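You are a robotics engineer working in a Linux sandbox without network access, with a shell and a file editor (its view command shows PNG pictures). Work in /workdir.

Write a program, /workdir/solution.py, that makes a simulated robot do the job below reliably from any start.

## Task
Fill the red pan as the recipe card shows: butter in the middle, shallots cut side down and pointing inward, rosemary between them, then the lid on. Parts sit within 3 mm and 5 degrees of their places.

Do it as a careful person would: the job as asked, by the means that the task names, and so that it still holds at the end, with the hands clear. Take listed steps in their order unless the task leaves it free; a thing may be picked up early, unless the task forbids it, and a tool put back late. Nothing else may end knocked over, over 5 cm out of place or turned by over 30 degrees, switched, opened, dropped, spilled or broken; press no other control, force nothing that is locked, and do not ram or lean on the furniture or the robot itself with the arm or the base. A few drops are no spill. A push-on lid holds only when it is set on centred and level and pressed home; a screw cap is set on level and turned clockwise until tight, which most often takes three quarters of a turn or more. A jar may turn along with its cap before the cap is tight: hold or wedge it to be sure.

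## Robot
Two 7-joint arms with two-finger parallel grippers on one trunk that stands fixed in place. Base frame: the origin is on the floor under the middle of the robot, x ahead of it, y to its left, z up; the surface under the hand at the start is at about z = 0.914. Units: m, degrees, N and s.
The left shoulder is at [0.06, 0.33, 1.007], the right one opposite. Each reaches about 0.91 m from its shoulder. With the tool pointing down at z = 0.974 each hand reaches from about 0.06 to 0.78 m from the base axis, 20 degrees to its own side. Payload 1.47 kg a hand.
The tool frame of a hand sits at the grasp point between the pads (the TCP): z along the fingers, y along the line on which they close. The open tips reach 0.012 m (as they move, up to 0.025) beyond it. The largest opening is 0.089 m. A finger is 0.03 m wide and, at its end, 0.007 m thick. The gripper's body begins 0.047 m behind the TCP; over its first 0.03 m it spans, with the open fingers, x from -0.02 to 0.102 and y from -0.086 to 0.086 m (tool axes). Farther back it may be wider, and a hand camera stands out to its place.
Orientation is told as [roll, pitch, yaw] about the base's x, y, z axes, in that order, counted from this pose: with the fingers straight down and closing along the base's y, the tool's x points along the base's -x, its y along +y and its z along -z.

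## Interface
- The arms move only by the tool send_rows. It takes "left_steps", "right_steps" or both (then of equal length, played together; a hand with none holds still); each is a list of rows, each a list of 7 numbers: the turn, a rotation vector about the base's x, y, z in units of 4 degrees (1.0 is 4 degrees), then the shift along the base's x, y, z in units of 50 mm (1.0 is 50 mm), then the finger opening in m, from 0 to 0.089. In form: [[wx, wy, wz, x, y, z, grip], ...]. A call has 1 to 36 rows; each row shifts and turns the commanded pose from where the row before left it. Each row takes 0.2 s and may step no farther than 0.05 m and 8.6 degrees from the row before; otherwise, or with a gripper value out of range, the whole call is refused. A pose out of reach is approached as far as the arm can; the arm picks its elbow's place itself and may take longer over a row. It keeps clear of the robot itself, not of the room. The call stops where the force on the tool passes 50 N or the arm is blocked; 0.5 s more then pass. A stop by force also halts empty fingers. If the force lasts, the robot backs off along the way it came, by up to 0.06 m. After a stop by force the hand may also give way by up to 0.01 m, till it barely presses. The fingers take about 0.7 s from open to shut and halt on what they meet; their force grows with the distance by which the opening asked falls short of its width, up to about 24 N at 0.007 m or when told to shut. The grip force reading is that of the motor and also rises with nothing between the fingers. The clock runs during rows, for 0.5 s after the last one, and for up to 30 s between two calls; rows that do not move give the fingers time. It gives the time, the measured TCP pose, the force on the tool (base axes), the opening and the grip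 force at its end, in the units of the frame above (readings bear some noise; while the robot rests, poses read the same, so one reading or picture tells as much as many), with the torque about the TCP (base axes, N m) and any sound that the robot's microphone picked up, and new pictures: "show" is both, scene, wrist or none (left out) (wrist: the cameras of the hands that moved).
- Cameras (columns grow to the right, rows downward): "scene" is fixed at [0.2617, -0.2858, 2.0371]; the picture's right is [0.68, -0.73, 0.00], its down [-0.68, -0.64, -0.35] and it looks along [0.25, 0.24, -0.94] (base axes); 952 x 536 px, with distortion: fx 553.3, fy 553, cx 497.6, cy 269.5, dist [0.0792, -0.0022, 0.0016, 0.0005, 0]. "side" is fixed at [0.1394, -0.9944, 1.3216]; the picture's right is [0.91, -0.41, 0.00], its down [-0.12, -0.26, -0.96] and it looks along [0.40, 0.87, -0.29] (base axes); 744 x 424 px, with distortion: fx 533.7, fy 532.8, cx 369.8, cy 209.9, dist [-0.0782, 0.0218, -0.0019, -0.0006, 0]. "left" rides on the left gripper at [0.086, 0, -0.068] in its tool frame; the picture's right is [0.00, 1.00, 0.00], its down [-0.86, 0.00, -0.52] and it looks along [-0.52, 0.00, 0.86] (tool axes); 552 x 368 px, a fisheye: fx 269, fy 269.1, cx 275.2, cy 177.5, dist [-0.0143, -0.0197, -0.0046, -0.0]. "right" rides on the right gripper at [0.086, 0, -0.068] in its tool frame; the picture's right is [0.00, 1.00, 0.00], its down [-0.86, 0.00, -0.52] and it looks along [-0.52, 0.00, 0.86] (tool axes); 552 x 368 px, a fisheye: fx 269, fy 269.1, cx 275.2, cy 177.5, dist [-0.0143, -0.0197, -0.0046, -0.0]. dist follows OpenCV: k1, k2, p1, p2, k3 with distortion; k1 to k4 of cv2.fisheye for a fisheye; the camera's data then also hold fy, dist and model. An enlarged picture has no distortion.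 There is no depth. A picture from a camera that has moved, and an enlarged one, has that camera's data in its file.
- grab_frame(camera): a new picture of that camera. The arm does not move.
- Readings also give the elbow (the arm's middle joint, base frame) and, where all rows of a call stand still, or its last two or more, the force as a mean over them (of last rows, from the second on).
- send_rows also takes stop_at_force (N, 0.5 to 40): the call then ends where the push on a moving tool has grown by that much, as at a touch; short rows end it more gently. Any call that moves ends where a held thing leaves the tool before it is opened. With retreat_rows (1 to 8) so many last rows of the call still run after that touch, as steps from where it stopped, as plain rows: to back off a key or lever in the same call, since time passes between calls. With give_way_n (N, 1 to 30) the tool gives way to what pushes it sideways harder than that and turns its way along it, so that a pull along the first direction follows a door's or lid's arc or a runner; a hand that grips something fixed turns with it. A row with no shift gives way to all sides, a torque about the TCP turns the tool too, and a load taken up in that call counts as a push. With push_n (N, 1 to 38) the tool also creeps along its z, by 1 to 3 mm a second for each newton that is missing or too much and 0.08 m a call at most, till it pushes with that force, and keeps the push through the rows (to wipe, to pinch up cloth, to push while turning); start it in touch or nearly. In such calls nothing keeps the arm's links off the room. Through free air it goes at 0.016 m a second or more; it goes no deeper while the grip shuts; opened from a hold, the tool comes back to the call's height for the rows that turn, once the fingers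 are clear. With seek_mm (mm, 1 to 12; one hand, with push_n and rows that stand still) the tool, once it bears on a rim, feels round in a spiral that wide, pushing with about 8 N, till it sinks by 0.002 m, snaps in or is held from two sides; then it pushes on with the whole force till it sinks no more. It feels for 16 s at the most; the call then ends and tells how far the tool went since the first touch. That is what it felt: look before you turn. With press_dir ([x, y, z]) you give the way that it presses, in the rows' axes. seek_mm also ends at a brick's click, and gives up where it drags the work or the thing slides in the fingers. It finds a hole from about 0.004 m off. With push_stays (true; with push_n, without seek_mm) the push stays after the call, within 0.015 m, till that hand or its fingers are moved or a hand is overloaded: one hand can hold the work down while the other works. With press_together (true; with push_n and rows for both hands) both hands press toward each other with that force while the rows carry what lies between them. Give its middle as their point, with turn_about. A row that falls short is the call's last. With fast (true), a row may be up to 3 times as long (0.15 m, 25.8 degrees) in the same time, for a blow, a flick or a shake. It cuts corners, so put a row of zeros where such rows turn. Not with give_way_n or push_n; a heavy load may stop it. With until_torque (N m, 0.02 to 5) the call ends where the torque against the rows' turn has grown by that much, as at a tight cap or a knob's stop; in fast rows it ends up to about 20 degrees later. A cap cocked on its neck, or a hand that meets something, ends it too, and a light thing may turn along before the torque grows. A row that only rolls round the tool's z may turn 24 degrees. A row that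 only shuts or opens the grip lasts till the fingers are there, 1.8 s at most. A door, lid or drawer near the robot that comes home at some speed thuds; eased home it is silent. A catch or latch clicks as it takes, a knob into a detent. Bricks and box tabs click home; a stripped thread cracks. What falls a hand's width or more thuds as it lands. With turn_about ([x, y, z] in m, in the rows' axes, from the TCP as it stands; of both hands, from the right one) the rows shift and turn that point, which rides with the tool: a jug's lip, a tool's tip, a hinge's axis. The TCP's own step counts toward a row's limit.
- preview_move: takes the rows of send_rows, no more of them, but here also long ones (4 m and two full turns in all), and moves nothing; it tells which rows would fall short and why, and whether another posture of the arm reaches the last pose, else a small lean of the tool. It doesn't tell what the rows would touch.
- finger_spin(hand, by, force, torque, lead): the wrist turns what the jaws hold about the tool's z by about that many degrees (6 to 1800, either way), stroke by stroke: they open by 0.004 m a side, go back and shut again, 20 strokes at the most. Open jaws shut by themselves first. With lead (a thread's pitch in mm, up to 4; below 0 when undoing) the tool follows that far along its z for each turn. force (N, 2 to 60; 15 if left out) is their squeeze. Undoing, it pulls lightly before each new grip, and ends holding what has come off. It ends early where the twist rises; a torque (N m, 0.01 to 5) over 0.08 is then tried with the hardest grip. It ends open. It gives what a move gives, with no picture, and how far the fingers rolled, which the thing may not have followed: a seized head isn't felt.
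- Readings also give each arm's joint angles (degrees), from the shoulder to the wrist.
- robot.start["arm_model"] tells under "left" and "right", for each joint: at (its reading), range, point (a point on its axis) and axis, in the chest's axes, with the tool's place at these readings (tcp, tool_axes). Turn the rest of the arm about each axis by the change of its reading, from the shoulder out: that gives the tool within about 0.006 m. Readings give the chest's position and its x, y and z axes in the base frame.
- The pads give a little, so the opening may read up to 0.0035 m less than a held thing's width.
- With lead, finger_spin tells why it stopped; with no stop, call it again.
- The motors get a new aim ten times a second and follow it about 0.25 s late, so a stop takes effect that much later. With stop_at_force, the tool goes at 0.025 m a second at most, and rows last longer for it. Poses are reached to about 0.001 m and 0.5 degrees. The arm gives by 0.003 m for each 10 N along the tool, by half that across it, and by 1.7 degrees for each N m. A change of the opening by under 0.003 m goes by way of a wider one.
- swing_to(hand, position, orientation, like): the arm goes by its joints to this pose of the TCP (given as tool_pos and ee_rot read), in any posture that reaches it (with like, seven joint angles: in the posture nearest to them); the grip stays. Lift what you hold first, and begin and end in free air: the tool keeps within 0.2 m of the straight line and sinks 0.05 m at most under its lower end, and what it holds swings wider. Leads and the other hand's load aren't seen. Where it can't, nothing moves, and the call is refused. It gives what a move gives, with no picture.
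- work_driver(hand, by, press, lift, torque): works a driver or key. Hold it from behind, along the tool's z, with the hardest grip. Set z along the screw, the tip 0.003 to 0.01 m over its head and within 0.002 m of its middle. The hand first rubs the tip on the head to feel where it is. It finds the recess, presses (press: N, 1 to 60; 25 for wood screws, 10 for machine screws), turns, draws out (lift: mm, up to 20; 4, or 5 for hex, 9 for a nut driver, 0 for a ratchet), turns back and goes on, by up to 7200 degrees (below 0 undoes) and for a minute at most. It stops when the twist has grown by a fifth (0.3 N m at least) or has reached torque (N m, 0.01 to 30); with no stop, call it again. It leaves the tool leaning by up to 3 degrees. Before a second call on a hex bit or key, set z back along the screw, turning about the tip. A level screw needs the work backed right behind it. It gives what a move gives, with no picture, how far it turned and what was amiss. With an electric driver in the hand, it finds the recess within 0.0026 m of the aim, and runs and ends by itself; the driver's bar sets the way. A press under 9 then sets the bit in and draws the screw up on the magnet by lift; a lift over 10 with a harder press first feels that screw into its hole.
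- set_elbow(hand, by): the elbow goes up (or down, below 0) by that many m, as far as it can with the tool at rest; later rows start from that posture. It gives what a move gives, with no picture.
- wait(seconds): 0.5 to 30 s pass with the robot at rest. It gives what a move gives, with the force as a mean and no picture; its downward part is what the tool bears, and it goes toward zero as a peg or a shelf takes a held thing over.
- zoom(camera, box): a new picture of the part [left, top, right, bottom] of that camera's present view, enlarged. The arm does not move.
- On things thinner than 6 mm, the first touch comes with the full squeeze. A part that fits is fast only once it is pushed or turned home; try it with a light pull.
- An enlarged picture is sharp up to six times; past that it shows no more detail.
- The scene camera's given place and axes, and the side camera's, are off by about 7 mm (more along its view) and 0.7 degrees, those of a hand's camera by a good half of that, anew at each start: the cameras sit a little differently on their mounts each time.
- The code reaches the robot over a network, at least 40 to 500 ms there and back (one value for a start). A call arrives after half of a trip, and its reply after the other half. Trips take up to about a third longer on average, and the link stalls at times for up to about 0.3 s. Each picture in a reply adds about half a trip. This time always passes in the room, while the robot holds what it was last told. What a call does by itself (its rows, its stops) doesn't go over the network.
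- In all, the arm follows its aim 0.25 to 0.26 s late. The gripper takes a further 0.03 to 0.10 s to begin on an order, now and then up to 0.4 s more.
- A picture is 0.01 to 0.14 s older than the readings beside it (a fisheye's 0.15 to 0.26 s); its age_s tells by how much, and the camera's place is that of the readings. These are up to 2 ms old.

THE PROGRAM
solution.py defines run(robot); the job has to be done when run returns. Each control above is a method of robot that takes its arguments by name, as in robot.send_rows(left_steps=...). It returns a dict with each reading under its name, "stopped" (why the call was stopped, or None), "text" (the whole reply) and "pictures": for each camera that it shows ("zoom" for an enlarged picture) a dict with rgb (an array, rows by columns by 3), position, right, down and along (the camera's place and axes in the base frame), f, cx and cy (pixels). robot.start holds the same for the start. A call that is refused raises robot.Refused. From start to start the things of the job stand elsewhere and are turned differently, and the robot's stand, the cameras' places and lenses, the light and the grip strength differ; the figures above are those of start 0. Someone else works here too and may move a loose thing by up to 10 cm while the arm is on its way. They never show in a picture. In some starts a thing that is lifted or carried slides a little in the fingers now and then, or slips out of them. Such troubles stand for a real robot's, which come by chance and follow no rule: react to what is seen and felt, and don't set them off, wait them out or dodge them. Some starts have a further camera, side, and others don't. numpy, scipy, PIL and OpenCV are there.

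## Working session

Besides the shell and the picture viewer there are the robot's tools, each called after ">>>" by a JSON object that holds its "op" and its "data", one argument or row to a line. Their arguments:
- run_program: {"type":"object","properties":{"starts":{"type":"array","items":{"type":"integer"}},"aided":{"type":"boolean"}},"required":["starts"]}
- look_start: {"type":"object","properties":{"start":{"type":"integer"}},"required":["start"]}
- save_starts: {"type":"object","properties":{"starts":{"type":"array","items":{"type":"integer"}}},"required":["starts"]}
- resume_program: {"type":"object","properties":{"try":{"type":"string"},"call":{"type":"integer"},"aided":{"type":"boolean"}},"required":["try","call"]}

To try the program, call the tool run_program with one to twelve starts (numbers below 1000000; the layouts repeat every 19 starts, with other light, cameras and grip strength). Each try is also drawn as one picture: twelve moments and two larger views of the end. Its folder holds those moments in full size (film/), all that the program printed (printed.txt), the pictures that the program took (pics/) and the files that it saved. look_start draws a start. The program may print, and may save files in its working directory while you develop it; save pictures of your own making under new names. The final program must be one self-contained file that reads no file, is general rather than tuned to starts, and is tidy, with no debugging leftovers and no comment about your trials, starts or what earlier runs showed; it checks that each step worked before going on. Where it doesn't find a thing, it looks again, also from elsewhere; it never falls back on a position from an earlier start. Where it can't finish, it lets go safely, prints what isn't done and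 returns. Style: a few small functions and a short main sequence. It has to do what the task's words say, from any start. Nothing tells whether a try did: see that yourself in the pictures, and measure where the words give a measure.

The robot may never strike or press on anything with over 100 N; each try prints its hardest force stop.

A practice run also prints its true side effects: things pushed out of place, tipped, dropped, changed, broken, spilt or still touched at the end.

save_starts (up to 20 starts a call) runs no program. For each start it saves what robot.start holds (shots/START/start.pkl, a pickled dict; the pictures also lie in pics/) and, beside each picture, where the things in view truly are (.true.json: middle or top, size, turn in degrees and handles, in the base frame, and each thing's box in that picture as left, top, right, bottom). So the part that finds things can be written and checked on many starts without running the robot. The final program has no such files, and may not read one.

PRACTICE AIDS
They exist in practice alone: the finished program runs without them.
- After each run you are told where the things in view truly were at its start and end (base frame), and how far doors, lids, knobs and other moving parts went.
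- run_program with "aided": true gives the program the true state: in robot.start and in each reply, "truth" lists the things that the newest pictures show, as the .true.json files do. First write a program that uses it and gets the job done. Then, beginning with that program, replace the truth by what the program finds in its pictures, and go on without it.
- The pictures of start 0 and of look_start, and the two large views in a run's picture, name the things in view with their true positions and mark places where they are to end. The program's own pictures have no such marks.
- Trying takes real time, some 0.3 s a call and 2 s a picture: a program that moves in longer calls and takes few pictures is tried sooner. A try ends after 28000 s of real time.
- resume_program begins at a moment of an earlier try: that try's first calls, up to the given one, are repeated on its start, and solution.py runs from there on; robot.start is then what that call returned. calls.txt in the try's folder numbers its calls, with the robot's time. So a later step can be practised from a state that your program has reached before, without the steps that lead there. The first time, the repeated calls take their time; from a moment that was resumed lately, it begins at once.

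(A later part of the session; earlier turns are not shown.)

>>> {"op": "run_program", "data": {
  "starts": [76,77,82,83,89,91,92,94],
  "aided": true
}}

```text
start 76: the program ran to its end; ended at 2062 s after 880 calls; force stops 0; side effects: none; picture: runs/026_start76/film.png
truly, at the start (base frame, m): red enamel pan middle [0.518, -0.184, 0.939], turned -125.0 degrees; butter pat middle [0.585, 0.134, 0.934], turned 139.0 degrees; shallot half middle [0.616, 0.308, 0.929], turned 90.0 degrees; shallot half middle [0.418, 0.319, 0.923], turned -56.0 degrees; shallot half middle [0.378, 0.255, 0.931], turned 175.0 degrees; shallot half middle [0.369, 0.113, 0.929], turned -110.0 degrees; shallot half middle [0.71, 0.264, 0.923], turned -166.0 degrees; rosemary sprig middle [0.499, 0.23, 0.934], turned -88.0 degrees; rosemary sprig middle [0.712, 0.11, 0.922], turned 85.0 degrees; glass pan lid middle [0.521, -0.381, 0.94], turned -62.0 degrees; bamboo board middle [0.531, 0.173, 0.92], turned -94.0 degrees
truly, at the end (base frame, m): red enamel pan middle [0.518, -0.184, 0.939], turned -125.0 degrees; butter pat middle [0.561, -0.125, 0.927], turned 144.0 degrees; shallot half middle [0.618, -0.093, 0.928], turned -151.0 degrees; shallot half middle [0.571, -0.06, 0.928], turned -100.0 degrees; shallot half middle [0.494, -0.13, 0.928], turned 4.0 degrees; shallot half middle [0.579, -0.189, 0.928], turned 107.0 degrees; shallot half middle [0.523, -0.18, 0.928], turned 54.0 degrees; rosemary sprig middle [0.518, -0.079, 0.927], turned 132.0 degrees; rosemary sprig middle [0.618, -0.149, 0.927], turned -22.0 degrees; glass pan lid middle [0.56, -0.125, 0.983], turned -25.0 degrees; bamboo board middle [0.531, 0.173, 0.92], turned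 -94.0 degrees
374 shallot: stopped in row 20 (left hand): the held thing left the tool; the commanded pose is now the measured o
506 shallot: the shallot slipped from the fingers; looking again
643 shallot: the shallot slipped from the fingers; looking again
784 shallot: stopped in row 12 (right hand): the held thing left the tool; the commanded pose is now the measured 
983 shallot: the shallot slipped from the fingers; looking again
2055 Done: the pan is filled and its lid is on.
2061 cpu 320 Rb> Ls~ Rs> Ls~ Rs> X Rs> X Rs~ Ls~ Rs> X Rs> Ls~ Rs> Rs! Ls~ Rs> Ls~ Rs> Rs! Lr~ Rr> Rr>

start 77: the program ran to its end; ended at 1959 s after 893 calls; force stops 0; side effects: none; picture: runs/026_start77/film.png
truly, at the start (base frame, m): red enamel pan middle [0.418, -0.334, 0.939], turned -125.0 degrees; butter pat middle [0.379, 0.057, 0.934], turned 104.0 degrees; shallot half middle [0.466, 0.022, 0.935], turned 53.0 degrees; shallot half middle [0.481, 0.18, 0.93], turned 42.0 degrees; shallot half middle [0.627, 0.173, 0.93], turned -48.0 degrees; shallot half middle [0.322, 0.152, 0.923], turned 83.0 degrees; shallot half middle [0.385, 0.139, 0.935], turned -137.0 degrees; rosemary sprig middle [0.648, 0.028, 0.925], turned 16.0 degrees; rosemary sprig middle [0.32, 0.004, 0.922], turned -100.0 degrees; glass pan lid middle [0.391, -0.59, 0.94], turned -91.0 degrees; bamboo board middle [0.475, 0.051, 0.92], turned -92.0 degrees
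truly, at the end (base frame, m): red enamel pan middle [0.418, -0.334, 0.939], turned -125.0 degrees; butter pat middle [0.459, -0.275, 0.927], turned 55.0 degrees; shallot half middle [0.478, -0.338, 0.928], turned 106.0 degrees; shallot half middle [0.393, -0.28, 0.928], turned 4.0 degrees; shallot half middle [0.516, -0.242, 0.928], turned -150.0 degrees; shallot half middle [0.421, -0.328, 0.928], turned 55.0 degrees; shallot half middle [0.47, -0.21, 0.928], turned -99.0 degrees; rosemary sprig middle [0.519, -0.298, 0.927], turned -22.0 degrees; rosemary sprig middle [0.417, -0.228, 0.927], turned 133.0 degrees; glass pan lid middle [0.46, -0.275, 0.983], turned -44.0 degrees; recipe card middle [0.708, -0.503, 1.047], turned -88.0 degrees
320 shallot: the shallot slipped from the fingers; looking again
565 shallot: the shallot slipped from the fingers; looking again
946 shallot: the shallot slipped from the fingers; looking again
1824 lid: the lid is not in view; looking again
1953 Done: the pan is filled and its lid is on.
1959 cpu 274 Rb> Rs> Rs! Rs> X N Ls~ Rs> X Rs> Ls~ Rs> Ls~ Rs> X Rs~ Ls~ Rs> Rs> Rs! Lr~ Rr> Rr! Rr! Lr~ Rr>

start 82: the program ran to its end; ended at 3287 s after 1492 calls; force stops 0; side effects: none; picture: runs/026_start82/film.png
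truly, at the start (base frame, m): red enamel pan middle [0.467, -0.139, 0.939], turned -121.0 degrees; butter pat middle [0.357, 0.162, 0.934], turned 67.0 degrees; shallot half middle [0.447, 0.13, 0.935], turned -16.0 degrees; shallot half middle [0.638, 0.16, 0.93], turned -126.0 degrees; shallot half middle [0.39, 0.364, 0.923], turned -26.0 degrees; shallot half middle [0.683, 0.233, 0.923], turned 23.0 degrees; shallot half middle [0.48, 0.364, 0.923], turned 173.0 degrees; rosemary sprig middle [0.317, 0.222, 0.928], turned -167.0 degrees; rosemary sprig middle [0.543, 0.164, 0.934], turned 166.0 degrees; glass pan lid middle [0.499, -0.391, 0.94], turned -94.0 degrees; bamboo board middle [0.48, 0.21, 0.92], turned -90.0 degrees
truly, at the end (base frame, m): red enamel pan middle [0.467, -0.139, 0.939], turned -121.0 degrees; butter pat middle [0.504, -0.076, 0.927], turned 59.0 degrees; shallot half middle [0.527, -0.139, 0.928], turned 111.0 degrees; shallot half middle [0.47, -0.135, 0.928], turned 59.0 degrees; shallot half middle [0.51, -0.011, 0.928], turned -95.0 degrees; shallot half middle [0.438, -0.085, 0.928], turned 8.0 degrees; shallot half middle [0.559, -0.039, 0.928], turned -147.0 degrees; rosemary sprig middle [0.484, 0.182, 0.934], turned 43.0 degrees; rosemary sprig middle [0.575, -0.076, 0.927], turned 21.0 degrees; glass pan lid middle [0.499, -0.391, 0.94], turned -94.0 degrees; bamboo board middle [0.48, 0.21, 0.92], turned -90.0 degrees
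492 shallot: the shallot slipped from the fingers; looking again
614 shallot: the fingers shut on nothing; looking again
1076 rosemary: the rosemary slipped from the fingers; looking again
1248 rosemary: the rosemary slipped from the fingers; looking again
1336 rosemary: the pictures of the rosemary do not agree; looking again
1688 rosemary: something is in the way; looking again
1842 rosemary: something is in the way; looking again
1933 rosemary: the pictures of the rosemary do not agree; looking again
2071 rosemary: something is in the way; looking again
2156 rosemary: the pictures of the rosemary do not agree; looking again
2248 rosemary: the pictures of the rosemary do not agree; looking again
2365 rosemary: something is in the way; looking again
2440 rosemary: the pictures of the rosemary do not agree; looking again
2563 rosemary: something is in the way; looking again
2644 rosemary: the pictures of the rosemary do not agree; looking again
2722 rosemary: the pictures of the rosemary do not agree; looking again
2866 rosemary: something is in the way; looking again
2945 rosemary: the pictures of the rosemary do not agree; looking again
3071 rosemary: something is in the way; looking again
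3198 rosemary: something is in the way; looking again
3281 rosemary: the pictures of the rosemary do not agree; looking again
3281 Stopped: the rosemary could not be put in its place. Not in place: rosemary, rosemary, lid.
3286 cpu 637 Rb> Rs> Ls~ Rs> Ls~ Rs> Ls~ Rs> X Ls~ Ls~ Ls~ Rs> Ls~ Rs> Rs! Rr> X Lr~ Rr> X Lr~ Lr~ Lr~ Lr~ Rr> N Rr> Rr> N

start 83: the program ran to its end; ended at 2379 s after 1155 calls; force stops 0; side effects: none; picture: runs/026_start83/film.png
truly, at the start (base frame, m): red enamel pan middle [0.745, -0.234, 0.939], turned -79.0 degrees; butter pat middle [0.527, 0.156, 0.934], turned -112.0 degrees; shallot half middle [0.46, 0.195, 0.935], turned 139.0 degrees; shallot half middle [0.583, 0.123, 0.935], turned 41.0 degrees; shallot half middle [0.516, 0.275, 0.923], turned -68.0 degrees; shallot half middle [0.304, 0.058, 0.923], turned -116.0 degrees; shallot half middle [0.664, 0.151, 0.923], turned 33.0 degrees; rosemary sprig middle [0.422, 0.159, 0.932], turned 159.0 degrees; rosemary sprig middle [0.415, -0.068, 0.922], turned 135.0 degrees; glass pan lid middle [0.892, -0.405, 0.94], turned -32.0 degrees; bamboo board middle [0.502, 0.067, 0.92], turned -43.0 degrees
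truly, at the end (base frame, m): red enamel pan middle [0.745, -0.234, 0.939], turned -79.0 degrees; butter pat middle [0.731, -0.163, 0.927], turned -170.0 degrees; shallot half middle [0.747, -0.099, 0.928], turned -105.0 degrees; shallot half middle [0.743, -0.228, 0.928], turned 101.0 degrees; shallot half middle [0.692, -0.109, 0.928], turned -54.0 degrees; shallot half middle [0.688, -0.214, 0.928], turned 50.0 degrees; shallot half middle [0.789, -0.194, 0.928], turned 152.0 degrees; rosemary sprig middle [0.667, -0.161, 0.927], turned 178.0 degrees; rosemary sprig middle [0.79, -0.138, 0.927], turned 23.0 degrees; glass pan lid middle [0.732, -0.163, 0.983], turned -13.0 degrees
441 shallot: stopped in row 35 (left hand): the held thing left the tool; the commanded pose is now the measured o
669 shallot: the shallot slipped from the fingers; looking again
1021 shallot: stopped in row 2 (right hand): the held thing left the tool; the commanded pose is now the measured o
1298 shallot: the shallot slipped from the fingers; looking again
1424 shallot: stopped in row 4 (right hand): the held thing left the tool; the commanded pose is now the measured o
1642 shallot: the shallot slipped from the fingers; looking again
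2373 Done: the pan is filled and its lid is on.
2378 cpu 366 Rb> Ls~ Rs> Ls~ Rs> Ls~ Rs> Ls~ Rs> X Rs~ Rs~ Rs> Rs! Rs! Rs! Rs~ Rs> Ls~ Rs> X Rs~ Rs~ Rs~ Rs> X Rs~ N Rs> Rr

start 89: the program ran to its end; ended at 3018 s after 1263 calls; force stops 0; side effects: none; picture: runs/026_start89/film.png
truly, at the start (base frame, m): red enamel pan middle [0.52, -0.242, 0.939], turned -123.0 degrees; butter pat middle [0.591, 0.135, 0.934], turned -138.0 degrees; shallot half middle [0.402, 0.238, 0.932], turned 97.0 degrees; shallot half middle [0.479, 0.177, 0.935], turned 22.0 degrees; shallot half middle [0.693, 0.086, 0.923], turned -88.0 degrees; shallot half middle [0.645, 0.194, 0.935], turned 1.0 degrees; shallot half middle [0.559, 0.263, 0.923], turned -153.0 degrees; rosemary sprig middle [0.56, 0.051, 0.934], turned -84.0 degrees; rosemary sprig middle [0.357, 0.136, 0.922], turned -56.0 degrees; glass pan lid middle [0.525, -0.474, 0.94], turned -86.0 degrees; bamboo board middle [0.53, 0.11, 0.92], turned -90.0 degrees
truly, at the end (base frame, m): red enamel pan middle [0.52, -0.242, 0.939], turned -123.0 degrees; butter pat middle [0.56, -0.18, 0.927], turned -123.0 degrees; shallot half middle [0.493, -0.187, 0.928], turned 6.0 degrees; shallot half middle [0.523, -0.237, 0.928], turned 58.0 degrees; shallot half middle [0.58, -0.244, 0.928], turned 108.0 degrees; shallot half middle [0.568, -0.115, 0.928], turned -97.0 degrees; shallot half middle [0.616, -0.147, 0.928], turned -148.0 degrees; rosemary sprig middle [0.62, -0.203, 0.927], turned -20.0 degrees; rosemary sprig middle [0.516, -0.135, 0.927], turned 134.0 degrees; glass pan lid middle [0.559, -0.181, 0.983], turned -52.0 degrees
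167 butter: the fingers shut on nothing; looking again
721 shallot: the shallot slipped from the fingers; looking again
855 shallot: stopped in row 4 (right hand): the held thing left the tool; the commanded pose is now the measured o
959 shallot: there is no way to move the shallot; looking again
1287 shallot: the shallot slipped from the fingers; looking again
1567 shallot: there is no way to move the shallot; looking again
1689 shallot: there is no way to move the shallot; looking again
1795 shallot: there is no way to move the shallot; looking again
2049 shallot: the shallot slipped from the fingers; looking again
3012 Done: the pan is filled and its lid is on.
3018 cpu 467 Rb> Rb> N Ls~ Rs> Rs! Rs! Rs> Ls~ Rs> X Rs~ Ls~ Rs> Ls~ Rs> X Rs~ Ls~ Rs> N Rs~ Ls~ Rs> X Rs~ N Ls~ Rs> Rr> Lr

start 91: the program ran to its end; ended at 1766 s after 932 calls; force stops 0; side effects: none; picture: runs/026_start91/film.png
truly, at the start (base frame, m): red enamel pan middle [0.568, -0.184, 0.939], turned -125.0 degrees; butter pat middle [0.411, 0.16, 0.922], turned 115.0 degrees; shallot half middle [0.668, 0.245, 0.935], turned 35.0 degrees; shallot half middle [0.759, 0.276, 0.923], turned -42.0 degrees; shallot half middle [0.528, 0.305, 0.923], turned 163.0 degrees; shallot half middle [0.431, 0.097, 0.931], turned 101.0 degrees; shallot half middle [0.532, 0.095, 0.935], turned -159.0 degrees; rosemary sprig middle [0.737, 0.129, 0.929], turned -165.0 degrees; rosemary sprig middle [0.626, 0.126, 0.934], turned -150.0 degrees; glass pan lid middle [0.603, -0.387, 0.94], turned -92.0 degrees; bamboo board middle [0.58, 0.16, 0.92], turned -90.0 degrees
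truly, at the end (base frame, m): red enamel pan middle [0.568, -0.184, 0.939], turned -125.0 degrees; butter pat middle [0.609, -0.125, 0.927], turned 145.0 degrees; shallot half middle [0.543, -0.13, 0.928], turned 4.0 degrees; shallot half middle [0.668, -0.093, 0.928], turned -151.0 degrees; shallot half middle [0.62, -0.06, 0.928], turned -99.0 degrees; shallot half middle [0.572, -0.179, 0.928], turned 55.0 degrees; shallot half middle [0.629, -0.188, 0.928], turned 107.0 degrees; rosemary sprig middle [0.567, -0.078, 0.927], turned 132.0 degrees; rosemary sprig middle [0.668, -0.149, 0.927], turned -22.0 degrees; glass pan lid middle [0.61, -0.125, 0.983], turned -66.0 degrees
186 shallot: stopped in row 10 (right hand): the held thing left the tool; the commanded pose is now the measured 
551 shallot: the shallot slipped from the fingers; looking again
898 shallot: the shallot slipped from the fingers; looking again
1056 shallot: the shallot slipped from the fingers; looking again
1234 shallot: stopped in row 12 (right hand): the held thing left the tool; the commanded pose is now the measured 
1762 Done: the pan is filled and its lid is on.
1766 cpu 322 Rb> Rs> Ls~ Rs> Ls~ Rs> Ls~ Rs> X Rs~ Rs> Ls~ Rs> Ls~ Rs> X Rs~ Rs> X Ls~ N Rs> Rs> Lr~ Rr> Rr! Lr~ Rr>

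start 92: the program ran to its end; ended at 3462 s after 1342 calls; force stops 0; side effects: none; picture: runs/026_start92/film.png
truly, at the start (base frame, m): red enamel pan middle [0.426, -0.192, 0.939], turned -120.0 degrees; butter pat middle [0.417, 0.083, 0.934], turned -51.0 degrees; shallot half middle [0.566, 0.296, 0.923], turned -161.0 degrees; shallot half middle [0.489, 0.309, 0.923], turned -107.0 degrees; shallot half middle [0.424, 0.169, 0.935], turned -81.0 degrees; shallot half middle [0.398, 0.242, 0.935], turned 129.0 degrees; shallot half middle [0.592, 0.156, 0.93], turned -176.0 degrees; rosemary sprig middle [0.24, 0.092, 0.922], turned -92.0 degrees; rosemary sprig middle [0.324, 0.072, 0.934], turned 7.0 degrees; glass pan lid middle [0.45, -0.442, 0.94], turned -97.0 degrees; bamboo board middle [0.43, 0.16, 0.92], turned -90.0 degrees
truly, at the end (base frame, m): red enamel pan middle [0.426, -0.192, 0.939], turned -120.0 degrees; butter pat middle [0.462, -0.129, 0.927], turned -30.0 degrees; shallot half middle [0.517, -0.093, 0.928], turned -147.0 degrees; shallot half middle [0.396, -0.14, 0.928], turned 8.0 degrees; shallot half middle [0.43, -0.188, 0.928], turned 60.0 degrees; shallot half middle [0.407, -0.06, 0.927], turned 12.0 degrees; shallot half middle [0.487, -0.192, 0.928], turned 111.0 degrees; rosemary sprig middle [0.24, 0.092, 0.922], turned -92.0 degrees; rosemary sprig middle [0.324, 0.072, 0.934], turned 7.0 degrees; glass pan lid middle [0.45, -0.442, 0.94], turned -97.0 degrees; bamboo board middle [0.43, 0.16, 0.92], turned -90.0 degrees; recipe card middle [0.707, -0.364, 1.047], turned -92.0 degrees
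453 shallot: the shallot slipped from the fingers; looking again
637 shallot: stopped in row 3 (right hand): the held thing left the tool; the commanded pose is now the measured o
799 shallot: the shallot slipped from the fingers; looking again
892 shallot: there is no way to move the shallot; looking again
992 shallot: there is no way to move the shallot; looking again
1090 shallot: there is no way to move the shallot; looking again
1399 shallot: there is no way to move the shallot; looking again
1498 shallot: there is no way to move the shallot; looking again
1593 shallot: there is no way to move the shallot; looking again
1707 shallot: there is no way to move the shallot; looking again
1805 shallot: there is no way to move the shallot; looking again
1901 shallot: there is no way to move the shallot; looking again
1993 shallot: there is no way to move the shallot; looking again
2093 shallot: there is no way to move the shallot; looking again
2175 shallot: there is no way to move the shallot; looking again
2259 shallot: there is no way to move the shallot; looking again
2339 shallot: there is no way to move the shallot; looking again
2421 shallot: there is no way to move the shallot; looking again
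2504 shallot: there is no way to move the shallot; looking again
2587 shallot: there is no way to move the shallot; looking again
2673 shallot: there is no way to move the shallot; looking again
2759 shallot: there is no way to move the shallot; looking again
2844 shallot: there is no way to move the shallot; looking again
2933 shallot: there is no way to move the shallot; looking again
3022 shallot: there is no way to move the shallot; looking again
3109 shallot: there is no way to move the shallot; looking again
3195 shallot: there is no way to move the shallot; looking again
3281 shallot: there is no way to move the shallot; looking again
3368 shallot: there is no way to move the shallot; looking again
3454 shallot: there is no way to move the shallot; looking again
3454 Stopped: the shallot could not be put in its place. Not in place: shallot, rosemary, rosemary, lid.
3461 cpu 942 Rb> Rb! Rb! Ls~ Rs> Rs> Rs! Rs> X N N N Rs~ Rs~ Rs> X Ls~ Rs> Ls~ Rs> N

start 94: the program ran to its end; ended at 2303 s after 1102 calls; force stops 0; side effects: none; picture: runs/026_start94/film.png
truly, at the start (base frame, m): red enamel pan middle [0.458, -0.2, 0.939], turned -126.0 degrees; butter pat middle [0.514, 0.226, 0.934], turned -114.0 degrees; shallot half middle [0.578, 0.144, 0.935], turned -86.0 degrees; shallot half middle [0.387, 0.297, 0.93], turned -119.0 degrees; shallot half middle [0.476, 0.128, 0.935], turned 0.0 degrees; shallot half middle [0.647, 0.191, 0.923], turned 154.0 degrees; shallot half middle [0.313, 0.161, 0.923], turned -158.0 degrees; rosemary sprig middle [0.448, 0.178, 0.934], turned -7.0 degrees; rosemary sprig middle [0.546, 0.311, 0.922], turned 47.0 degrees; glass pan lid middle [0.491, -0.394, 0.94], turned -84.0 degrees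; bamboo board middle [0.48, 0.16, 0.92], turned -90.0 degrees
truly, at the end (base frame, m): red enamel pan middle [0.458, -0.2, 0.939], turned -126.0 degrees; butter pat middle [0.5, -0.142, 0.927], turned -125.0 degrees; shallot half middle [0.518, -0.206, 0.928], turned 105.0 degrees; shallot half middle [0.512, -0.075, 0.928], turned -101.0 degrees; shallot half middle [0.559, -0.109, 0.928], turned -150.0 degrees; shallot half middle [0.462, -0.196, 0.928], turned 54.0 degrees; shallot half middle [0.433, -0.145, 0.928], turned 4.0 degrees; rosemary sprig middle [0.559, -0.165, 0.927], turned -23.0 degrees; rosemary sprig middle [0.458, -0.094, 0.927], turned 132.0 degrees; glass pan lid middle [0.499, -0.141, 0.983], turned -53.0 degrees; bamboo board middle [0.48, 0.16, 0.92], turned -90.0 degrees
313 shallot: stopped in row 11 (right hand): the held thing left the tool; the commanded pose is now the measured 
506 shallot: the shallot slipped from the fingers; looking again
599 shallot: there is no way to move the shallot; looking again
702 shallot: there is no way to move the shallot; looking again
799 shallot: there is no way to move the shallot; looking again
978 shallot: the shallot slipped from the fingers; looking again
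1143 shallot: the shallot slipped from the fingers; looking again
1329 shallot: there is no way to move the shallot; looking again
1443 shallot: there is no way to move the shallot; looking again
2298 Done: the pan is filled and its lid is on.
2302 cpu 481 Lb~ Rb> Rb! Rb! Rs> Rs> Rs> X Ls~ Rs> X Rs~ Rs> X Rs> Rs! N N Rs~ Ls~ Rs> Rs> Ls~ Rs> Rs! Rr> Lr~ Rr> Rr!
```

```bash
cd /workdir; cp tmp/final_v2.py solution.py; ls -la runs/026*/log.pkl; sed -n '/FORCED/,$p' runs/026_start92/log.txt | grep -v '  rim\|^.*#[0-9]*     ' | cut -c1-210 | head -90
```

```text
-rw-r--r-- 1 agent agent  78312029 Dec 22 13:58 runs/026_start76/log.pkl
-rw-r--r-- 1 agent agent  74050790 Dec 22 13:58 runs/026_start77/log.pkl
-rw-r--r-- 1 agent agent 122044708 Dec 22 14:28 runs/026_start82/log.pkl
-rw-r--r-- 1 agent agent  89908919 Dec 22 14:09 runs/026_start83/log.pkl
-rw-r--r-- 1 agent agent 102747558 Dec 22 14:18 runs/026_start89/log.pkl
-rw-r--r-- 1 agent agent  79256412 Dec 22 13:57 runs/026_start91/log.pkl
-rw-r--r-- 1 agent agent 151386511 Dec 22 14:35 runs/026_start92/log.pkl
-rw-r--r-- 1 agent agent 103976720 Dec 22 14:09 runs/026_start94/log.pkl
 444.6 #246 FORCED DROP at [-58.0, -114.0, 97.0]
 453.3 #249 PRINT shallot: the shallot slipped from the fingers; looking again
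 507.0 #273 survey pan [0.4626, -0.1298, 0.919] -120.4 ([-0.1, -0.3, 0.0], -120.0) board err [-0.2, -0.1, 0.0] yaw -0.0 tilt 0/0 cpu 114
 545.5 #279 inspect shallot [0.4, -0.0088, 0.9234] 54.5 tilt 5 roll 0 err [0.0, -0.8, 0.4] yaw -0.5 tilt 5/0
 545.5 #279 NUDGE [0.43, 0.0067, 0.9406] [0.4088, 0.001, 0.9406]
 561.8 #284   nudged right p[0.408, 0.0003, 1.0239] tw61 lean0 j7 -61 w4.9 g0.1 F[-0.2, -0.8, -1.1]
 567.9 #290 inspect shallot [0.3816, -0.0141, 0.9235] 55.0 tilt 0 roll 0 err [-0.4, -0.1, 0.5] yaw -1.0 tilt 0/0
 567.9 #290 NUDGE [0.4119, 0.0013, 0.9406] [0.3906, -0.0044, 0.9406]
 583.9 #295   nudged right p[0.3911, -0.0052, 1.0233] tw60 lean0 j7 -60 w4.4 g0.2 F[0.3, 0.2, -0.6]
 590.0 #301 inspect shallot [0.3651, -0.02, 0.9235] 56.0 tilt 0 roll 0 err [0.1, -0.0, 0.5] yaw -1.0 tilt 0/0
 590.0 #301 NUDGE [0.3951, -0.0047, 0.9406] [0.3738, -0.0104, 0.9406]
 606.2 #306   nudged right p[0.3737, -0.0098, 1.0221] tw60 lean0 j7 -60 w3.9 g0.0 F[-0.6, -0.5, -0.3]
 612.1 #312 inspect shallot [0.3481, -0.0273, 0.9235] 57.3 tilt 0 roll 0 err [0.1, -0.3, 0.5] yaw 0.3 tilt 0/0
 612.1 #313 CARRY Rs~ lean 0/0 twist 55/23 spin 45 pitch 0 roll 0 at [4.1, 6.8, -8.0] w 43/55 goal [0.4298, 0.1599, 0.9355] 31.6
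 632.5 #324   took right p[0.3445, -0.0201, 0.9395] tw55 lean0 j7 -55 w41.2 g8.3 F[1.3, 0.0, 0.2] d[-0.1, 0.0, -0.1] r[0.0, 0.0, -0.1]
 633.7 #325   stopped send_rows stopped in row 3 (right hand): the held thing left the tool; the commanded pose is now the measured one
 637.0 #327 PRINT shallot: stopped in row 3 (right hand): the held thing left the tool; the commanded pose is now the measured one; looking again
 693.4 #351 survey pan [0.4625, -0.1297, 0.919] -120.4 ([-0.2, -0.2, 0.0], -120.0) board err [-0.1, -0.5, 0.0] yaw 0.0 tilt 0/0 cpu 154
 731.9 #357 inspect shallot [0.3483, -0.0258, 0.9235] 62.2 tilt 0 roll 0 err [0.3, 0.2, 0.5] yaw -0.8 tilt 0/0
 731.9 #358 CARRY Rs~ lean 0/0 twist 60/23 spin 45 pitch 0 roll 0 at [4.1, 6.8, -8.0] w 43/55 goal [0.4299, 0.1595, 0.9355] 31.5
 752.6 #370   took right p[0.3449, -0.0193, 0.94] tw60 lean0 j7 -60 w40.1 g19.2 F[-0.2, -0.7, 1.4] d[0.7, -0.4, 0.4] r[0.2, -0.3, 0.1]
 756.1 #371   over right p[0.4293, 0.1687, 1.0154] tw23 lean0 j7 -22 w38.7 g13.6 F[1.0, 0.2, -0.2]
 766.0 #377   stopped send_rows stopped in row 7 (right hand): the force on the tool changed by as much as was asked; the commanded pose now lies on the row's line, as far along as t
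 766.0 #377   down right p[0.4301, 0.1668, 0.9531] tw23 lean0 j7 -23 w38.7 g13.3 F[0.7, 0.4, -0.5] d[0.2, -0.7, 1.5] r[0.1, -0.2, -0.0]
 774.5 #385 inspect shallot [0.4318, 0.1598, 0.9355] 37.1 tilt 0 roll 0 err [-0.2, -0.2, 0.5] yaw 0.1 tilt 0/0
 774.5 #386 CARRY Rs> lean 0/0 twist -16/-22 spin 0 pitch 0 roll 0 at [-6.0, -0.0, -8.0] w 33/45 goal [0.3967, -0.1391, 0.9285] 8.2
 792.8 #397   took right p[0.4277, 0.1554, 0.9523] tw-16 lean0 j7 15 w33.0 g13.8 F[0.4, -0.3, 0.4] d[0.7, -0.8, -0.2] r[0.3, -0.3, 0.2]
 792.8 #397 FORCED DROP at [-37.0, -92.0, 97.0]
 799.7 #400 PRINT shallot: the shallot slipped from the fingers; looking again
 854.7 #424 survey pan [0.4625, -0.1299, 0.919] -120.4 ([-0.2, -0.4, 0.0], -120.0) board err [0.1, -0.1, 0.0] yaw 0.0 tilt 0/0 cpu 188
 892.0 #430 inspect shallot [0.4234, -0.0512, 0.9285] 9.6 tilt 135 roll 0 err [0.4, -0.2, 1.5] yaw -0.4 tilt 135/138
 892.0 #430 PRINT shallot: there is no way to move the shallot; looking again
 952.7 #454 survey pan [0.4624, -0.1297, 0.919] -120.4 ([-0.3, -0.3, 0.0], -120.0) board err [-0.3, -0.2, 0.0] yaw -0.0 tilt 0/0 cpu 227
 992.6 #460 inspect shallot [0.4234, -0.0509, 0.9279] 9.4 tilt 136 roll 0 err [0.4, 0.1, 0.9] yaw -0.6 tilt 136/138
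 992.6 #460 PRINT shallot: there is no way to move the shallot; looking again
1053.0 #484 survey pan [0.4625, -0.1297, 0.919] -120.4 ([-0.2, -0.3, 0.0], -120.0) board err [0.5, -0.2, 0.0] yaw 0.0 tilt 0/0 cpu 266
1090.6 #490 inspect shallot [0.4231, -0.0513, 0.9278] 9.3 tilt 135 roll 0 err [0.1, -0.3, 0.8] yaw -0.7 tilt 135/138
1090.6 #490 PRINT shallot: there is no way to move the shallot; looking again
1150.6 #514 survey pan [0.4625, -0.1298, 0.919] -120.4 ([-0.2, -0.3, 0.0], -120.0) board err [-0.3, -0.1, 0.0] yaw 0.0 tilt 0/0 cpu 304
1192.8 #522 inspect shallot [0.4894, 0.3087, 0.9235] -107.5 tilt 0 roll 0 err [0.4, -0.3, 0.5] yaw -0.5 tilt 0/0
1192.8 #523 CARRY Ls~ lean 0/0 twist -105/57 spin 0 pitch 0 roll 0 at [-6.0, 0.0, -8.0] w 33/45 goal [0.4297, 0.1599, 0.9355] 31.6
1216.9 #534   took left p[0.4905, 0.3139, 0.9402] tw-106 lean0 j7 -105 w32.5 g13.2 F[0.9, -0.1, 0.1] d[-0.7, -0.6, -0.3] r[-0.4, -0.2, -0.2]
1222.9 #535   over left p[0.4243, 0.157, 1.016] tw57 lean1 j7 53 w32.5 g12.9 F[0.1, -0.7, -0.7]
1233.1 #541   stopped send_rows stopped in row 7 (left hand): the force on the tool changed by as much as was asked; the commanded pose now lies on the row's line, as far along as th
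1233.1 #541   down left p[0.424, 0.1563, 0.9525] tw57 lean0 j7 54 w32.5 g13.5 F[0.0, -0.1, -0.3] d[-0.6, -0.4, 0.0] r[0.1, -0.0, -0.0]
1248.0 #551 inspect shallot [0.4284, 0.1587, 0.9355] 31.8 tilt 0 roll 0 err [0.4, -0.3, 0.5] yaw -0.2 tilt 0/0
1248.0 #552 CARRY Rs> lean 0/0 twist -36/-37 spin -15 pitch 0 roll 0 at [-6.0, 0.0, -8.0] w 35/47 goal [0.3968, -0.1392, 0.9285] 8.2
1268.2 #563   took right p[0.4237, 0.1563, 0.9519] tw-36 lean0 j7 41 w33.5 g10.6 F[-0.2, -0.1, 0.3] d[0.4, 0.7, -0.4] r[0.1, -0.3, 0.4]
1272.1 #564   over right p[0.3905, -0.1407, 1.0136] tw-37 lean1 j7 36 w33.5 g11.2 F[0.2, -0.8, -1.2]
1282.9 #570   stopped send_rows stopped in row 8 (right hand): the force on the tool changed by as much as was asked; the commanded pose now lies on the row's line, as far along as t
1282.9 #570   down right p[0.3908, -0.14, 0.9448] tw-37 lean0 j7 36 w33.5 g10.8 F[-0.9, -0.2, 0.4] d[-0.1, 0.0, -0.5] r[-0.2, 0.2, 0.0]
1291.5 #578 inspect shallot [0.3964, -0.1397, 0.9285] 7.1 tilt 0 roll 0 err [0.4, 0.3, 0.5] yaw -0.9 tilt 0/0
1291.5 #578   OFF shallot 0.21 [-0.5, -0.4, 0.0] -1.1
1303.6 #586 inspect shallot [0.5662, 0.296, 0.9235] -162.2 tilt 0 roll 0 err [0.2, 0.0, 0.5] yaw -1.2 tilt 0/0
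1303.6 #587 CARRY Ls~ lean 0/0 twist 36/97 spin 15 pitch 0 roll 0 at [-11.8, -1.6, -8.0] w 35/47 goal [0.4297, 0.1599, 0.9355] -120.5
1321.2 #596   took left p[0.5766, 0.3011, 0.9402] tw36 lean0 j7 36 w34.0 g8.7 F[0.6, 0.3, 1.0] d[-0.4, -0.1, -0.1] r[-0.1, -0.1, -0.1]
1324.6 #597   over left p[0.4345, 0.1712, 1.0143] tw97 lean0 j7 95 w34.0 g8.4 F[0.0, 0.1, -0.5]
1334.8 #603   stopped send_rows stopped in row 7 (left hand): the force on the tool changed by as much as was asked; the commanded pose now lies on the row's line, as far along as th
1334.8 #603   down left p[0.4347, 0.1704, 0.9525] tw98 lean0 j7 95 w34.0 g8.7 F[-0.6, 0.4, 0.7] d[0.4, -0.4, 0.2] r[-0.2, 0.3, 0.0]
1350.5 #613 inspect shallot [0.4303, 0.1596, 0.9355] -119.1 tilt 0 roll 0 err [0.3, -0.4, 0.5] yaw -0.1 tilt 0/0
1350.5 #614 CARRY Rs> lean 0/0 twist 8/6 spin 0 pitch 0 roll 0 at [-6.0, 0.0, -8.0] w 33/45 goal [0.5176, -0.0927, 0.9285] -146.1
1370.0 #625   took right p[0.4333, 0.1652, 0.9525] tw8 lean0 j7 -6 w32.4 g13.0 F[0.1, -0.4, -0.5] d[0.0, 0.3, 0.0] r[0.2, 0.1, 0.2]
1373.7 #626   over right p[0.5205, -0.0891, 1.0176] tw6 lean0 j7 -6 w32.4 g13.4 F[0.0, -0.4, -0.2]
1383.2 #631   stopped send_rows stopped in row 9 (right hand): the force on the tool changed by as much as was asked; the commanded pose now lies on the row's line, as far along as t
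1383.2 #631   down right p[0.5225, -0.0893, 0.9457] tw6 lean0 j7 -7 w32.4 g13.3 F[0.0, 0.5, -0.3] d[-0.1, 0.1, 0.2] r[0.2, 0.2, -0.2]
1391.2 #639 inspect shallot [0.5174, -0.0932, 0.9285] -146.8 tilt 0 roll 0 err [0.4, -0.2, 0.5] yaw 0.2 tilt 0/0
1391.2 #639   OFF shallot 0.18 [0.5, 0.3, 0.0] -0.7
1399.3 #645 inspect shallot [0.4234, -0.0509, 0.9279] 9.6 tilt 136 roll 0 err [0.4, 0.1, 0.9] yaw -0.4 tilt 136/138
1399.3 #645 PRINT shallot: there is no way to move the shallot; looking again
1460.8 #669 survey pan [0.4625, -0.1298, 0.919] -120.4 ([-0.1, -0.3, 0.0], -120.0) board err [-0.0, -0.4, 0.0] yaw 0.0 tilt 0/0 cpu 356
1498.4 #675 inspect shallot [0.4231, -0.0511, 0.9278] 9.4 tilt 135 roll 0 err [0.1, -0.1, 0.8] yaw -0.6 tilt 135/138
1498.4 #675 PRINT shallot: there is no way to move the shallot; looking again
1558.5 #699 survey pan [0.4626, -0.1298, 0.919] -120.4 ([-0.1, -0.3, 0.0], -120.0) board err [-0.0, -0.1, 0.0] yaw -0.0 tilt 0/0 cpu 389
1593.3 #705 inspect shallot [0.4235, -0.0511, 0.9285] 9.6 tilt 135 roll 0 err [0.5, -0.1, 1.5] yaw -0.4 tilt 135/138
1593.3 #705 PRINT shallot: there is no way to move the shallot; looking again
1652.7 #729 survey pan [0.4625, -0.1297, 0.919] -120.4 ([-0.2, -0.2, 0.0], -120.0) board err [-0.4, -0.2, 0.0] yaw -0.1 tilt 0/0 cpu 425
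1652.7 #729 NUDGE [0.4592, -0.041, 0.9576] [0.4402, -0.052, 0.9576]
1699.8 #734   nudged right p[0.4403, -0.0522, 1.0242] tw84 lean0 j7 -84 w3.7 g0.0 F[-0.6, 0.3, -0.6]
1707.5 #740 inspect shallot [0.4071, -0.0604, 0.928] 11.0 tilt 135 roll 0 err [0.1, -0.4, 1.0] yaw -1.0 tilt 135/138
1707.5 #740 PRINT shallot: there is no way to move the shallot; looking again
1768.3 #764 survey pan [0.4625, -0.1297, 0.919] -120.4 ([-0.2, -0.2, 0.0], -120.0) board err [0.4, -0.4, 0.0] yaw -0.1 tilt 0/0 cpu 461
1805.5 #770 inspect shallot [0.4077, -0.0602, 0.9287] 11.3 tilt 135 roll 0 err [0.7, -0.2, 1.7] yaw -0.7 tilt 135/138
1805.5 #770 PRINT shallot: there is no way to move the shallot; looking again
1865.5 #794 survey pan [0.4624, -0.1298, 0.919] -120.4 ([-0.3, -0.3, 0.0], -120.0) board err [-0.4, -0.0, 0.0] yaw -0.1 tilt 0/0 cpu 494
1901.5 #800 inspect shallot [0.4075, -0.0602, 0.9276] 11.5 tilt 138 roll 0 err [0.5, -0.2, 0.6] yaw -0.5 tilt 138/138
1901.5 #800 PRINT shallot: there is no way to move the shallot; looking again
1962.2 #824 survey pan [0.4625, -0.1298, 0.919] -120.5 ([-0.3, -0.3, 0.0], -120.0) board err [0.2, -0.6, 0.0] yaw -0.1 tilt 0/0 cpu 524
1993.4 #830 inspect shallot [0.4074, -0.0605, 0.9283] 11.4 tilt 136 roll 0 err [0.4, -0.5, 1.3] yaw -0.6 tilt 136/138
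1993.4 #830 PRINT shallot: there is no way to move the shallot; looking again
2053.2 #854 survey pan [0.4625, -0.1297, 0.919] -120.4 ([-0.2, -0.2, 0.0], -120.0) board err [0.1, -0.3, 0.0] yaw -0.1 tilt 0/0 cpu 561
```

```bash
cd /workdir; awk '$1>1000 && $1<2100' runs/026_start82/log.txt | grep -v '  rim\|    shallot\|    butter' | cut -c1-210 | head -100
```

```text
1000.9 #527 inspect shallot [0.5106, -0.0116, 0.9285] -95.5 tilt 0 roll 0 err [0.6, -0.6, 0.5] yaw -0.5 tilt 0/0
1000.9 #527   OFF shallot 0.37 [0.6, 0.9, 0.0] -0.4
1008.0 #533 inspect shallot [0.4384, -0.0853, 0.9285] 8.3 tilt 0 roll 0 err [0.4, -0.3, 0.5] yaw 0.3 tilt 0/0
1008.0 #533   OFF shallot 0.24 [0.4, 0.6, 0.0] 0.5
1014.5 #539 inspect shallot [0.4703, -0.1348, 0.9285] 59.2 tilt 0 roll 0 err [0.3, 0.2, 0.5] yaw 0.2 tilt 0/0
1014.5 #539   OFF shallot 0.32 [-0.4, -0.9, 0.0] 0.1
1021.3 #545 inspect shallot [0.5271, -0.1394, 0.9285] 111.0 tilt 0 roll 0 err [0.1, -0.4, 0.5] yaw 0.0 tilt 0/0
1021.3 #545   OFF shallot 0.09 [-0.2, 0.1, 0.0] 0.5
1027.8 #551 inspect shallot [0.5588, -0.0398, 0.9285] -147.0 tilt 0 roll 0 err [-0.2, -0.8, 0.5] yaw 0.0 tilt 0/0
1027.8 #551   OFF shallot 0.26 [0.1, -0.8, 0.0] -0.4
1040.1 #559 inspect rosemary [0.5431, 0.1636, 0.934] 166.1 tilt 0 roll 0 err [0.1, -0.4, 0.0] yaw 0.1 tilt 0/0
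1045.2 #562 CARRY Rr> lean 10/10 twist 120/-43 spin 0 pitch -10 roll 0 at [-0.7, 0.0, -3.9] w 16/28 goal [0.5644, -0.0967, 0.927] -18.0
1066.4 #573   took right p[0.5394, 0.165, 0.9551] tw120 lean10 j7 -114 w16.4 g15.9 F[-0.1, -0.3, -0.2] d[-0.1, 0.5, -0.1] r[0.1, -0.0, 0.4]
1066.4 #573 FORCED DROP at [-47.0, 41.0, 97.0]
1076.4 #576 PRINT rosemary: the rosemary slipped from the fingers; looking again
1129.3 #600 survey pan [0.5039, -0.0771, 0.919] -120.8 ([-0.2, -0.3, 0.0], -121.0) board err [0.2, -0.2, 0.0] yaw 0.0 tilt 0/0 cpu 213
1129.3 #600     rosemary [0.315, 0.221, 0.93] False err [-1.8, -0.7, 2.0] yaw 11.1 tilt 0/16
1166.5 #606 inspect rosemary [0.3161, 0.2221, 0.9289] -167.4 tilt 12 roll 0 err [-0.9, 0.1, 0.9] yaw -0.4 tilt 12/16
1173.7 #609 CARRY Lr~ lean 12/0 twist 36/-106 spin -0 pitch 0 roll -0 at [-0.0, 0.0, -6.5] w 16/28 goal [0.4602, 0.1848, 0.934] 54.4
1191.1 #620   took left p[0.3121, 0.2215, 0.9479] tw36 lean12 j7 26 w16.8 g14.3 F[0.0, 0.3, -0.3] d[-0.2, 0.2, 0.4] r[0.0, -0.1, -0.1]
1196.9 #621   over left p[0.4604, 0.1847, 1.0171] tw-105 lean0 j7 -105 w16.8 g14.4 F[0.2, 0.4, 0.8]
1206.2 #627   stopped send_rows stopped in row 6 (left hand): the force on the tool changed by as much as was asked; the commanded pose now lies on the row's line, as far along as th
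1206.2 #627   down left p[0.4598, 0.1853, 0.9552] tw-105 lean0 j7 -105 w16.8 g14.8 F[-0.9, 1.3, 0.6] d[-0.4, 0.5, 2.2] r[0.1, -0.1, 0.4]
1222.4 #637 inspect rosemary [0.4585, 0.185, 0.934] 53.7 tilt 0 roll 0 err [0.5, 0.0, 0.0] yaw -0.3 tilt 0/0
1222.4 #638 CARRY Rr> lean 0/0 twist 1/-43 spin 0 pitch 0 roll 0 at [0.0, 0.0, -6.5] w 16/28 goal [0.5645, -0.0967, 0.927] -18.0
1241.0 #649   took right p[0.4572, 0.1859, 0.9527] tw1 lean0 j7 3 w16.0 g15.8 F[-0.5, -0.3, -0.2] d[-1.3, 0.9, -0.3] r[0.2, -0.3, -0.0]
1241.0 #649 FORCED DROP at [-99.0, -45.0, 97.0]
1248.0 #652 PRINT rosemary: the rosemary slipped from the fingers; looking again
1300.7 #676 survey pan [0.5039, -0.0771, 0.919] -120.9 ([-0.3, -0.3, 0.0], -121.0) board err [0.0, -0.1, 0.0] yaw -0.0 tilt 0/0 cpu 247
1300.7 #676     rosemary [0.509, 0.077, 0.93] False err [1.0, -2.1, 1.0] yaw 177.7 tilt 0/112
1300.7 #676     rosemary [0.579, -0.089, 0.93] False err [1.8, 6.2, 3.0] yaw 177.8 tilt 0/90
1336.7 #682 PRINT rosemary: the pictures of the rosemary do not agree; looking again
1393.7 #706 survey pan [0.5039, -0.077, 0.919] -120.8 ([-0.3, -0.2, 0.0], -121.0) board err [0.2, -0.4, 0.0] yaw 0.2 tilt 0/0 cpu 278
1393.7 #706     rosemary [0.51, 0.077, 0.93] False err [1.6, -2.1, 1.0] yaw -177.0 tilt 0/112
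1431.1 #712 inspect rosemary [0.508, 0.0782, 0.9257] -51.5 tilt 19 roll 0 err [0.0, -0.8, -3.3] yaw -0.5 tilt 19/112
1437.0 #715 CARRY Lr~ lean 9/10 twist -22/30 spin 0 pitch 10 roll -0 at [-6.0, -0.0, -0.4] w 16/28 goal [0.4603, 0.1845, 0.934] 9.3
1454.6 #726   took left p[0.5066, 0.0802, 0.9513] tw-22 lean9 j7 -16 w17.6 g18.7 F[0.2, -0.8, -0.5] d[-0.1, 0.4, -1.1] r[-0.0, 0.1, -0.1]
1458.2 #727   over left p[0.4496, 0.1823, 1.0161] tw30 lean10 j7 31 w17.6 g17.8 F[0.3, -0.1, -0.6]
1468.5 #733   stopped send_rows stopped in row 11 (left hand): the force on the tool changed by as much as was asked; the commanded pose now lies on the row's line, as far along as t
1468.5 #733   down left p[0.4494, 0.1825, 0.956] tw30 lean10 j7 32 w17.2 g18.2 F[0.0, 0.5, 0.5] d[-0.6, -0.3, -2.7] r[-0.3, -0.0, 0.0]
1482.5 #743 inspect rosemary [0.4586, 0.1863, 0.934] 8.9 tilt 0 roll -135 err [0.6, 0.3, 0.0] yaw -0.1 tilt 0/135
1489.5 #746 CARRY Lr~ lean 0/45 twist 117/119 spin 90 pitch 0 roll 0 at [0.0, 12.0, -6.5] w 72/84 goal [0.4603, 0.1845, 0.934] 9.3
1508.2 #757   took left p[0.4564, 0.1982, 0.9461] tw117 lean0 j7 107 w71.8 g14.4 F[0.7, 0.9, 1.3] d[-0.3, 0.0, 0.2] r[0.4, 0.2, 0.0]
1511.5 #758   over left p[0.4609, 0.1839, 1.0155] tw119 lean45 j7 152 w71.8 g14.1 F[-0.3, -0.7, 0.3]
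1521.3 #764   stopped send_rows stopped in row 7 (left hand): the force on the tool changed by as much as was asked; the commanded pose now lies on the row's line, as far along as th
1521.3 #764   down left p[0.4606, 0.1843, 0.9513] tw119 lean45 j7 157 w71.8 g14.7 F[-0.8, -0.1, -0.1] d[0.3, -0.2, 0.4] r[0.2, -0.1, 0.0]
1536.7 #774 inspect rosemary [0.4605, 0.1842, 0.934] 9.4 tilt 0 roll -90 err [-0.5, 0.2, 0.0] yaw 0.4 tilt 0/90
1543.7 #777 CARRY Lr~ lean 0/45 twist 118/119 spin 90 pitch 0 roll 0 at [-0.0, 12.0, -6.5] w 72/84 goal [0.4603, 0.1845, 0.934] 9.3
1562.4 #788   took left p[0.4578, 0.1963, 0.9457] tw118 lean0 j7 107 w72.1 g15.0 F[-1.1, -0.8, -0.2] d[-0.7, 0.2, -0.2] r[-0.1, -0.1, -0.1]
1566.0 #789   over left p[0.461, 0.1844, 1.0157] tw119 lean45 j7 152 w72.1 g14.3 F[-0.6, 0.0, -0.6]
1575.9 #795   stopped send_rows stopped in row 8 (left hand): the force on the tool changed by as much as was asked; the commanded pose now lies on the row's line, as far along as th
1575.9 #795   down left p[0.4607, 0.1838, 0.9511] tw119 lean45 j7 157 w72.1 g14.5 F[0.3, -0.4, 0.0] d[0.4, -0.7, 0.2] r[-0.1, -0.0, 0.1]
1591.3 #805 inspect rosemary [0.4607, 0.1835, 0.934] 9.4 tilt 0 roll -45 err [-0.3, 0.5, 0.0] yaw 0.4 tilt 0/45
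1598.3 #808 CARRY Lr~ lean 0/45 twist 118/119 spin 90 pitch 0 roll 0 at [0.0, 12.0, -6.5] w 72/84 goal [0.4603, 0.1845, 0.934] 9.3
1615.0 #817   took left p[0.4588, 0.1954, 0.9457] tw118 lean0 j7 108 w72.1 g14.4 F[0.9, -0.2, 0.5] d[0.1, 0.0, -0.2] r[0.1, 0.1, -0.0]
1618.4 #818   over left p[0.4605, 0.1841, 1.0156] tw119 lean45 j7 152 w72.1 g15.0 F[0.0, 0.7, -0.1]
1628.6 #824   stopped send_rows stopped in row 9 (left hand): the force on the tool changed by as much as was asked; the commanded pose now lies on the row's line, as far along as th
1628.6 #824   down left p[0.4599, 0.1847, 0.9504] tw119 lean45 j7 158 w72.1 g15.0 F[0.3, -0.1, 1.5] d[-0.4, 0.2, -0.5] r[-0.1, 0.1, 0.1]
1644.0 #834 inspect rosemary [0.4595, 0.183, 0.934] 8.5 tilt 0 roll 0 err [-0.5, -0.0, 0.0] yaw -0.5 tilt 0/0
1644.0 #835 CARRY Rr> lean 0/0 twist -44/-43 spin 0 pitch 0 roll 0 at [0.0, 0.0, -6.5] w 16/28 goal [0.5645, -0.0966, 0.927] -18.0
1662.3 #846   took right p[0.4589, 0.1835, 0.9528] tw-44 lean0 j7 53 w15.9 g15.9 F[-1.0, -0.1, -0.6] d[-0.6, 0.5, -0.2] r[0.3, 0.1, 0.0]
1666.0 #847   over right p[0.5658, -0.0975, 1.0171] tw-42 lean0 j7 46 w15.9 g16.3 F[-0.4, -0.7, 0.5]
1670.6 #849   stopped send_rows stopped in row 6 (right hand): the force on the tool changed by as much as was asked; the commanded pose now lies on the row's line, as far along as t
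1674.8 #850   over right p[0.4621, 0.1826, 1.0153] tw-44 lean0 j7 51 w15.9 g15.7 F[-0.6, -0.3, -0.1]
1684.9 #856   stopped send_rows stopped in row 9 (right hand): the force on the tool changed by as much as was asked; the commanded pose now lies on the row's line, as far along as t
1684.9 #856   down right p[0.4588, 0.1825, 0.9527] tw-44 lean0 j7 52 w15.9 g15.8 F[0.8, 0.6, 0.8] d[-0.7, -0.5, -0.3] r[-0.2, -0.1, 0.0]
1688.7 #858 PRINT rosemary: something is in the way; looking again
1741.9 #882 survey pan [0.5039, -0.0769, 0.919] -120.8 ([-0.3, -0.1, 0.0], -121.0) board err [0.0, -0.1, 0.0] yaw 0.1 tilt 0/0 cpu 318
1741.9 #882     rosemary [0.464, 0.184, 0.93] False err [3.9, 0.8, -4.0] yaw 179.4 tilt 0/0
1777.1 #884 NUDGE [0.4112, 0.1838, 0.9526] [0.4332, 0.1838, 0.9526]
1790.7 #889   nudged left p[0.4323, 0.1843, 1.0254] tw-69 lean0 j7 -68 w4.0 g0.0 F[0.4, 0.6, 0.4]
1801.9 #897 inspect rosemary [0.4735, 0.185, 0.934] 33.2 tilt 0 roll 0 err [0.5, 0.0, 0.0] yaw -0.8 tilt 0/0
1801.9 #898 CARRY Rr> lean 0/0 twist -18/-43 spin 0 pitch 0 roll 0 at [0.0, 0.0, -6.5] w 16/28 goal [0.5645, -0.0965, 0.927] -18.0
1820.0 #909   took right p[0.4729, 0.1856, 0.9532] tw-18 lean0 j7 24 w15.9 g15.9 F[0.8, 1.0, 0.3] d[-0.6, 0.6, 0.2] r[0.0, 0.0, -0.0]
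1823.8 #910   over right p[0.5627, -0.0975, 1.0158] tw-43 lean0 j7 44 w15.9 g15.3 F[-0.7, 0.1, -0.7]
1828.2 #912   stopped send_rows stopped in row 6 (right hand): the force on the tool changed by as much as was asked; the commanded pose now lies on the row's line, as far along as t
1832.8 #913   over right p[0.4736, 0.1841, 1.0151] tw-18 lean0 j7 22 w15.9 g15.7 F[0.4, 0.8, -0.5]
1839.7 #916   stopped send_rows stopped in row 8 (right hand): the force on the tool changed by as much as was asked; the commanded pose now lies on the row's line, as far along as t
1839.7 #916   down right p[0.4733, 0.1852, 0.9532] tw-18 lean0 j7 24 w15.9 g15.9 F[0.6, -0.4, 0.6] d[-0.2, 0.2, 0.2] r[0.0, 0.0, -0.3]
1842.9 #918 PRINT rosemary: something is in the way; looking again
1897.4 #942 survey pan [0.5039, -0.077, 0.919] -120.9 ([-0.3, -0.3, 0.0], -121.0) board err [0.2, -0.4, 0.0] yaw 0.1 tilt 0/0 cpu 350
1897.4 #942     rosemary [0.477, 0.189, 0.93] False err [3.0, 2.9, -4.0] yaw -179.6 tilt 0/0
1897.4 #942     rosemary [0.579, -0.089, 0.93] False err [2.4, 4.9, 3.0] yaw 178.1 tilt 0/90
1933.9 #948 PRINT rosemary: the pictures of the rosemary do not agree; looking again
1988.6 #972 survey pan [0.5039, -0.0771, 0.919] -120.8 ([-0.2, -0.3, 0.0], -121.0) board err [0.3, -0.3, 0.0] yaw 0.0 tilt 0/0 cpu 380
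1988.6 #972     rosemary [0.478, 0.189, 0.93] False err [4.0, 2.9, -4.0] yaw 179.1 tilt 0/0
2026.1 #978 inspect rosemary [0.4744, 0.1854, 0.934] 32.9 tilt 0 roll 0 err [0.4, -0.6, 0.0] yaw -0.1 tilt 0/0
2026.1 #979 CARRY Rr> lean 0/0 twist -18/-42 spin 0 pitch 0 roll 0 at [12.0, -0.0, -6.5] w 16/28 goal [0.5645, -0.0968, 0.927] -18.0
2045.3 #990   took right p[0.4839, 0.1925, 0.9534] tw-18 lean0 j7 21 w15.9 g16.1 F[0.5, -0.1, -0.6] d[-0.6, 0.6, 0.4] r[0.0, 0.0, 0.0]
2049.3 #991   over right p[0.5758, -0.1009, 1.0136] tw-42 lean0 j7 41 w15.9 g15.6 F[0.5, 0.8, 0.2]
2053.9 #993   stopped send_rows stopped in row 7 (right hand): the force on the tool changed by as much as was asked; the commanded pose now lies on the row's line, as far along as t
2058.3 #994   over right p[0.4737, 0.1797, 1.0157] tw-18 lean0 j7 21 w15.9 g16.4 F[-0.2, 0.0, 0.3]
2068.6 #1000   stopped send_rows stopped in row 9 (right hand): the force on the tool changed by as much as was asked; the commanded pose now lies on the row's line, as far along as t
2068.6 #1000   down right p[0.4844, 0.1921, 0.9533] tw-18 lean0 j7 21 w15.9 g15.9 F[0.0, -0.8, 0.1] d[-0.1, 0.2, 0.3] r[0.1, 0.3, 0.3]
2071.7 #1002 PRINT rosemary: something is in the way; looking again
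```

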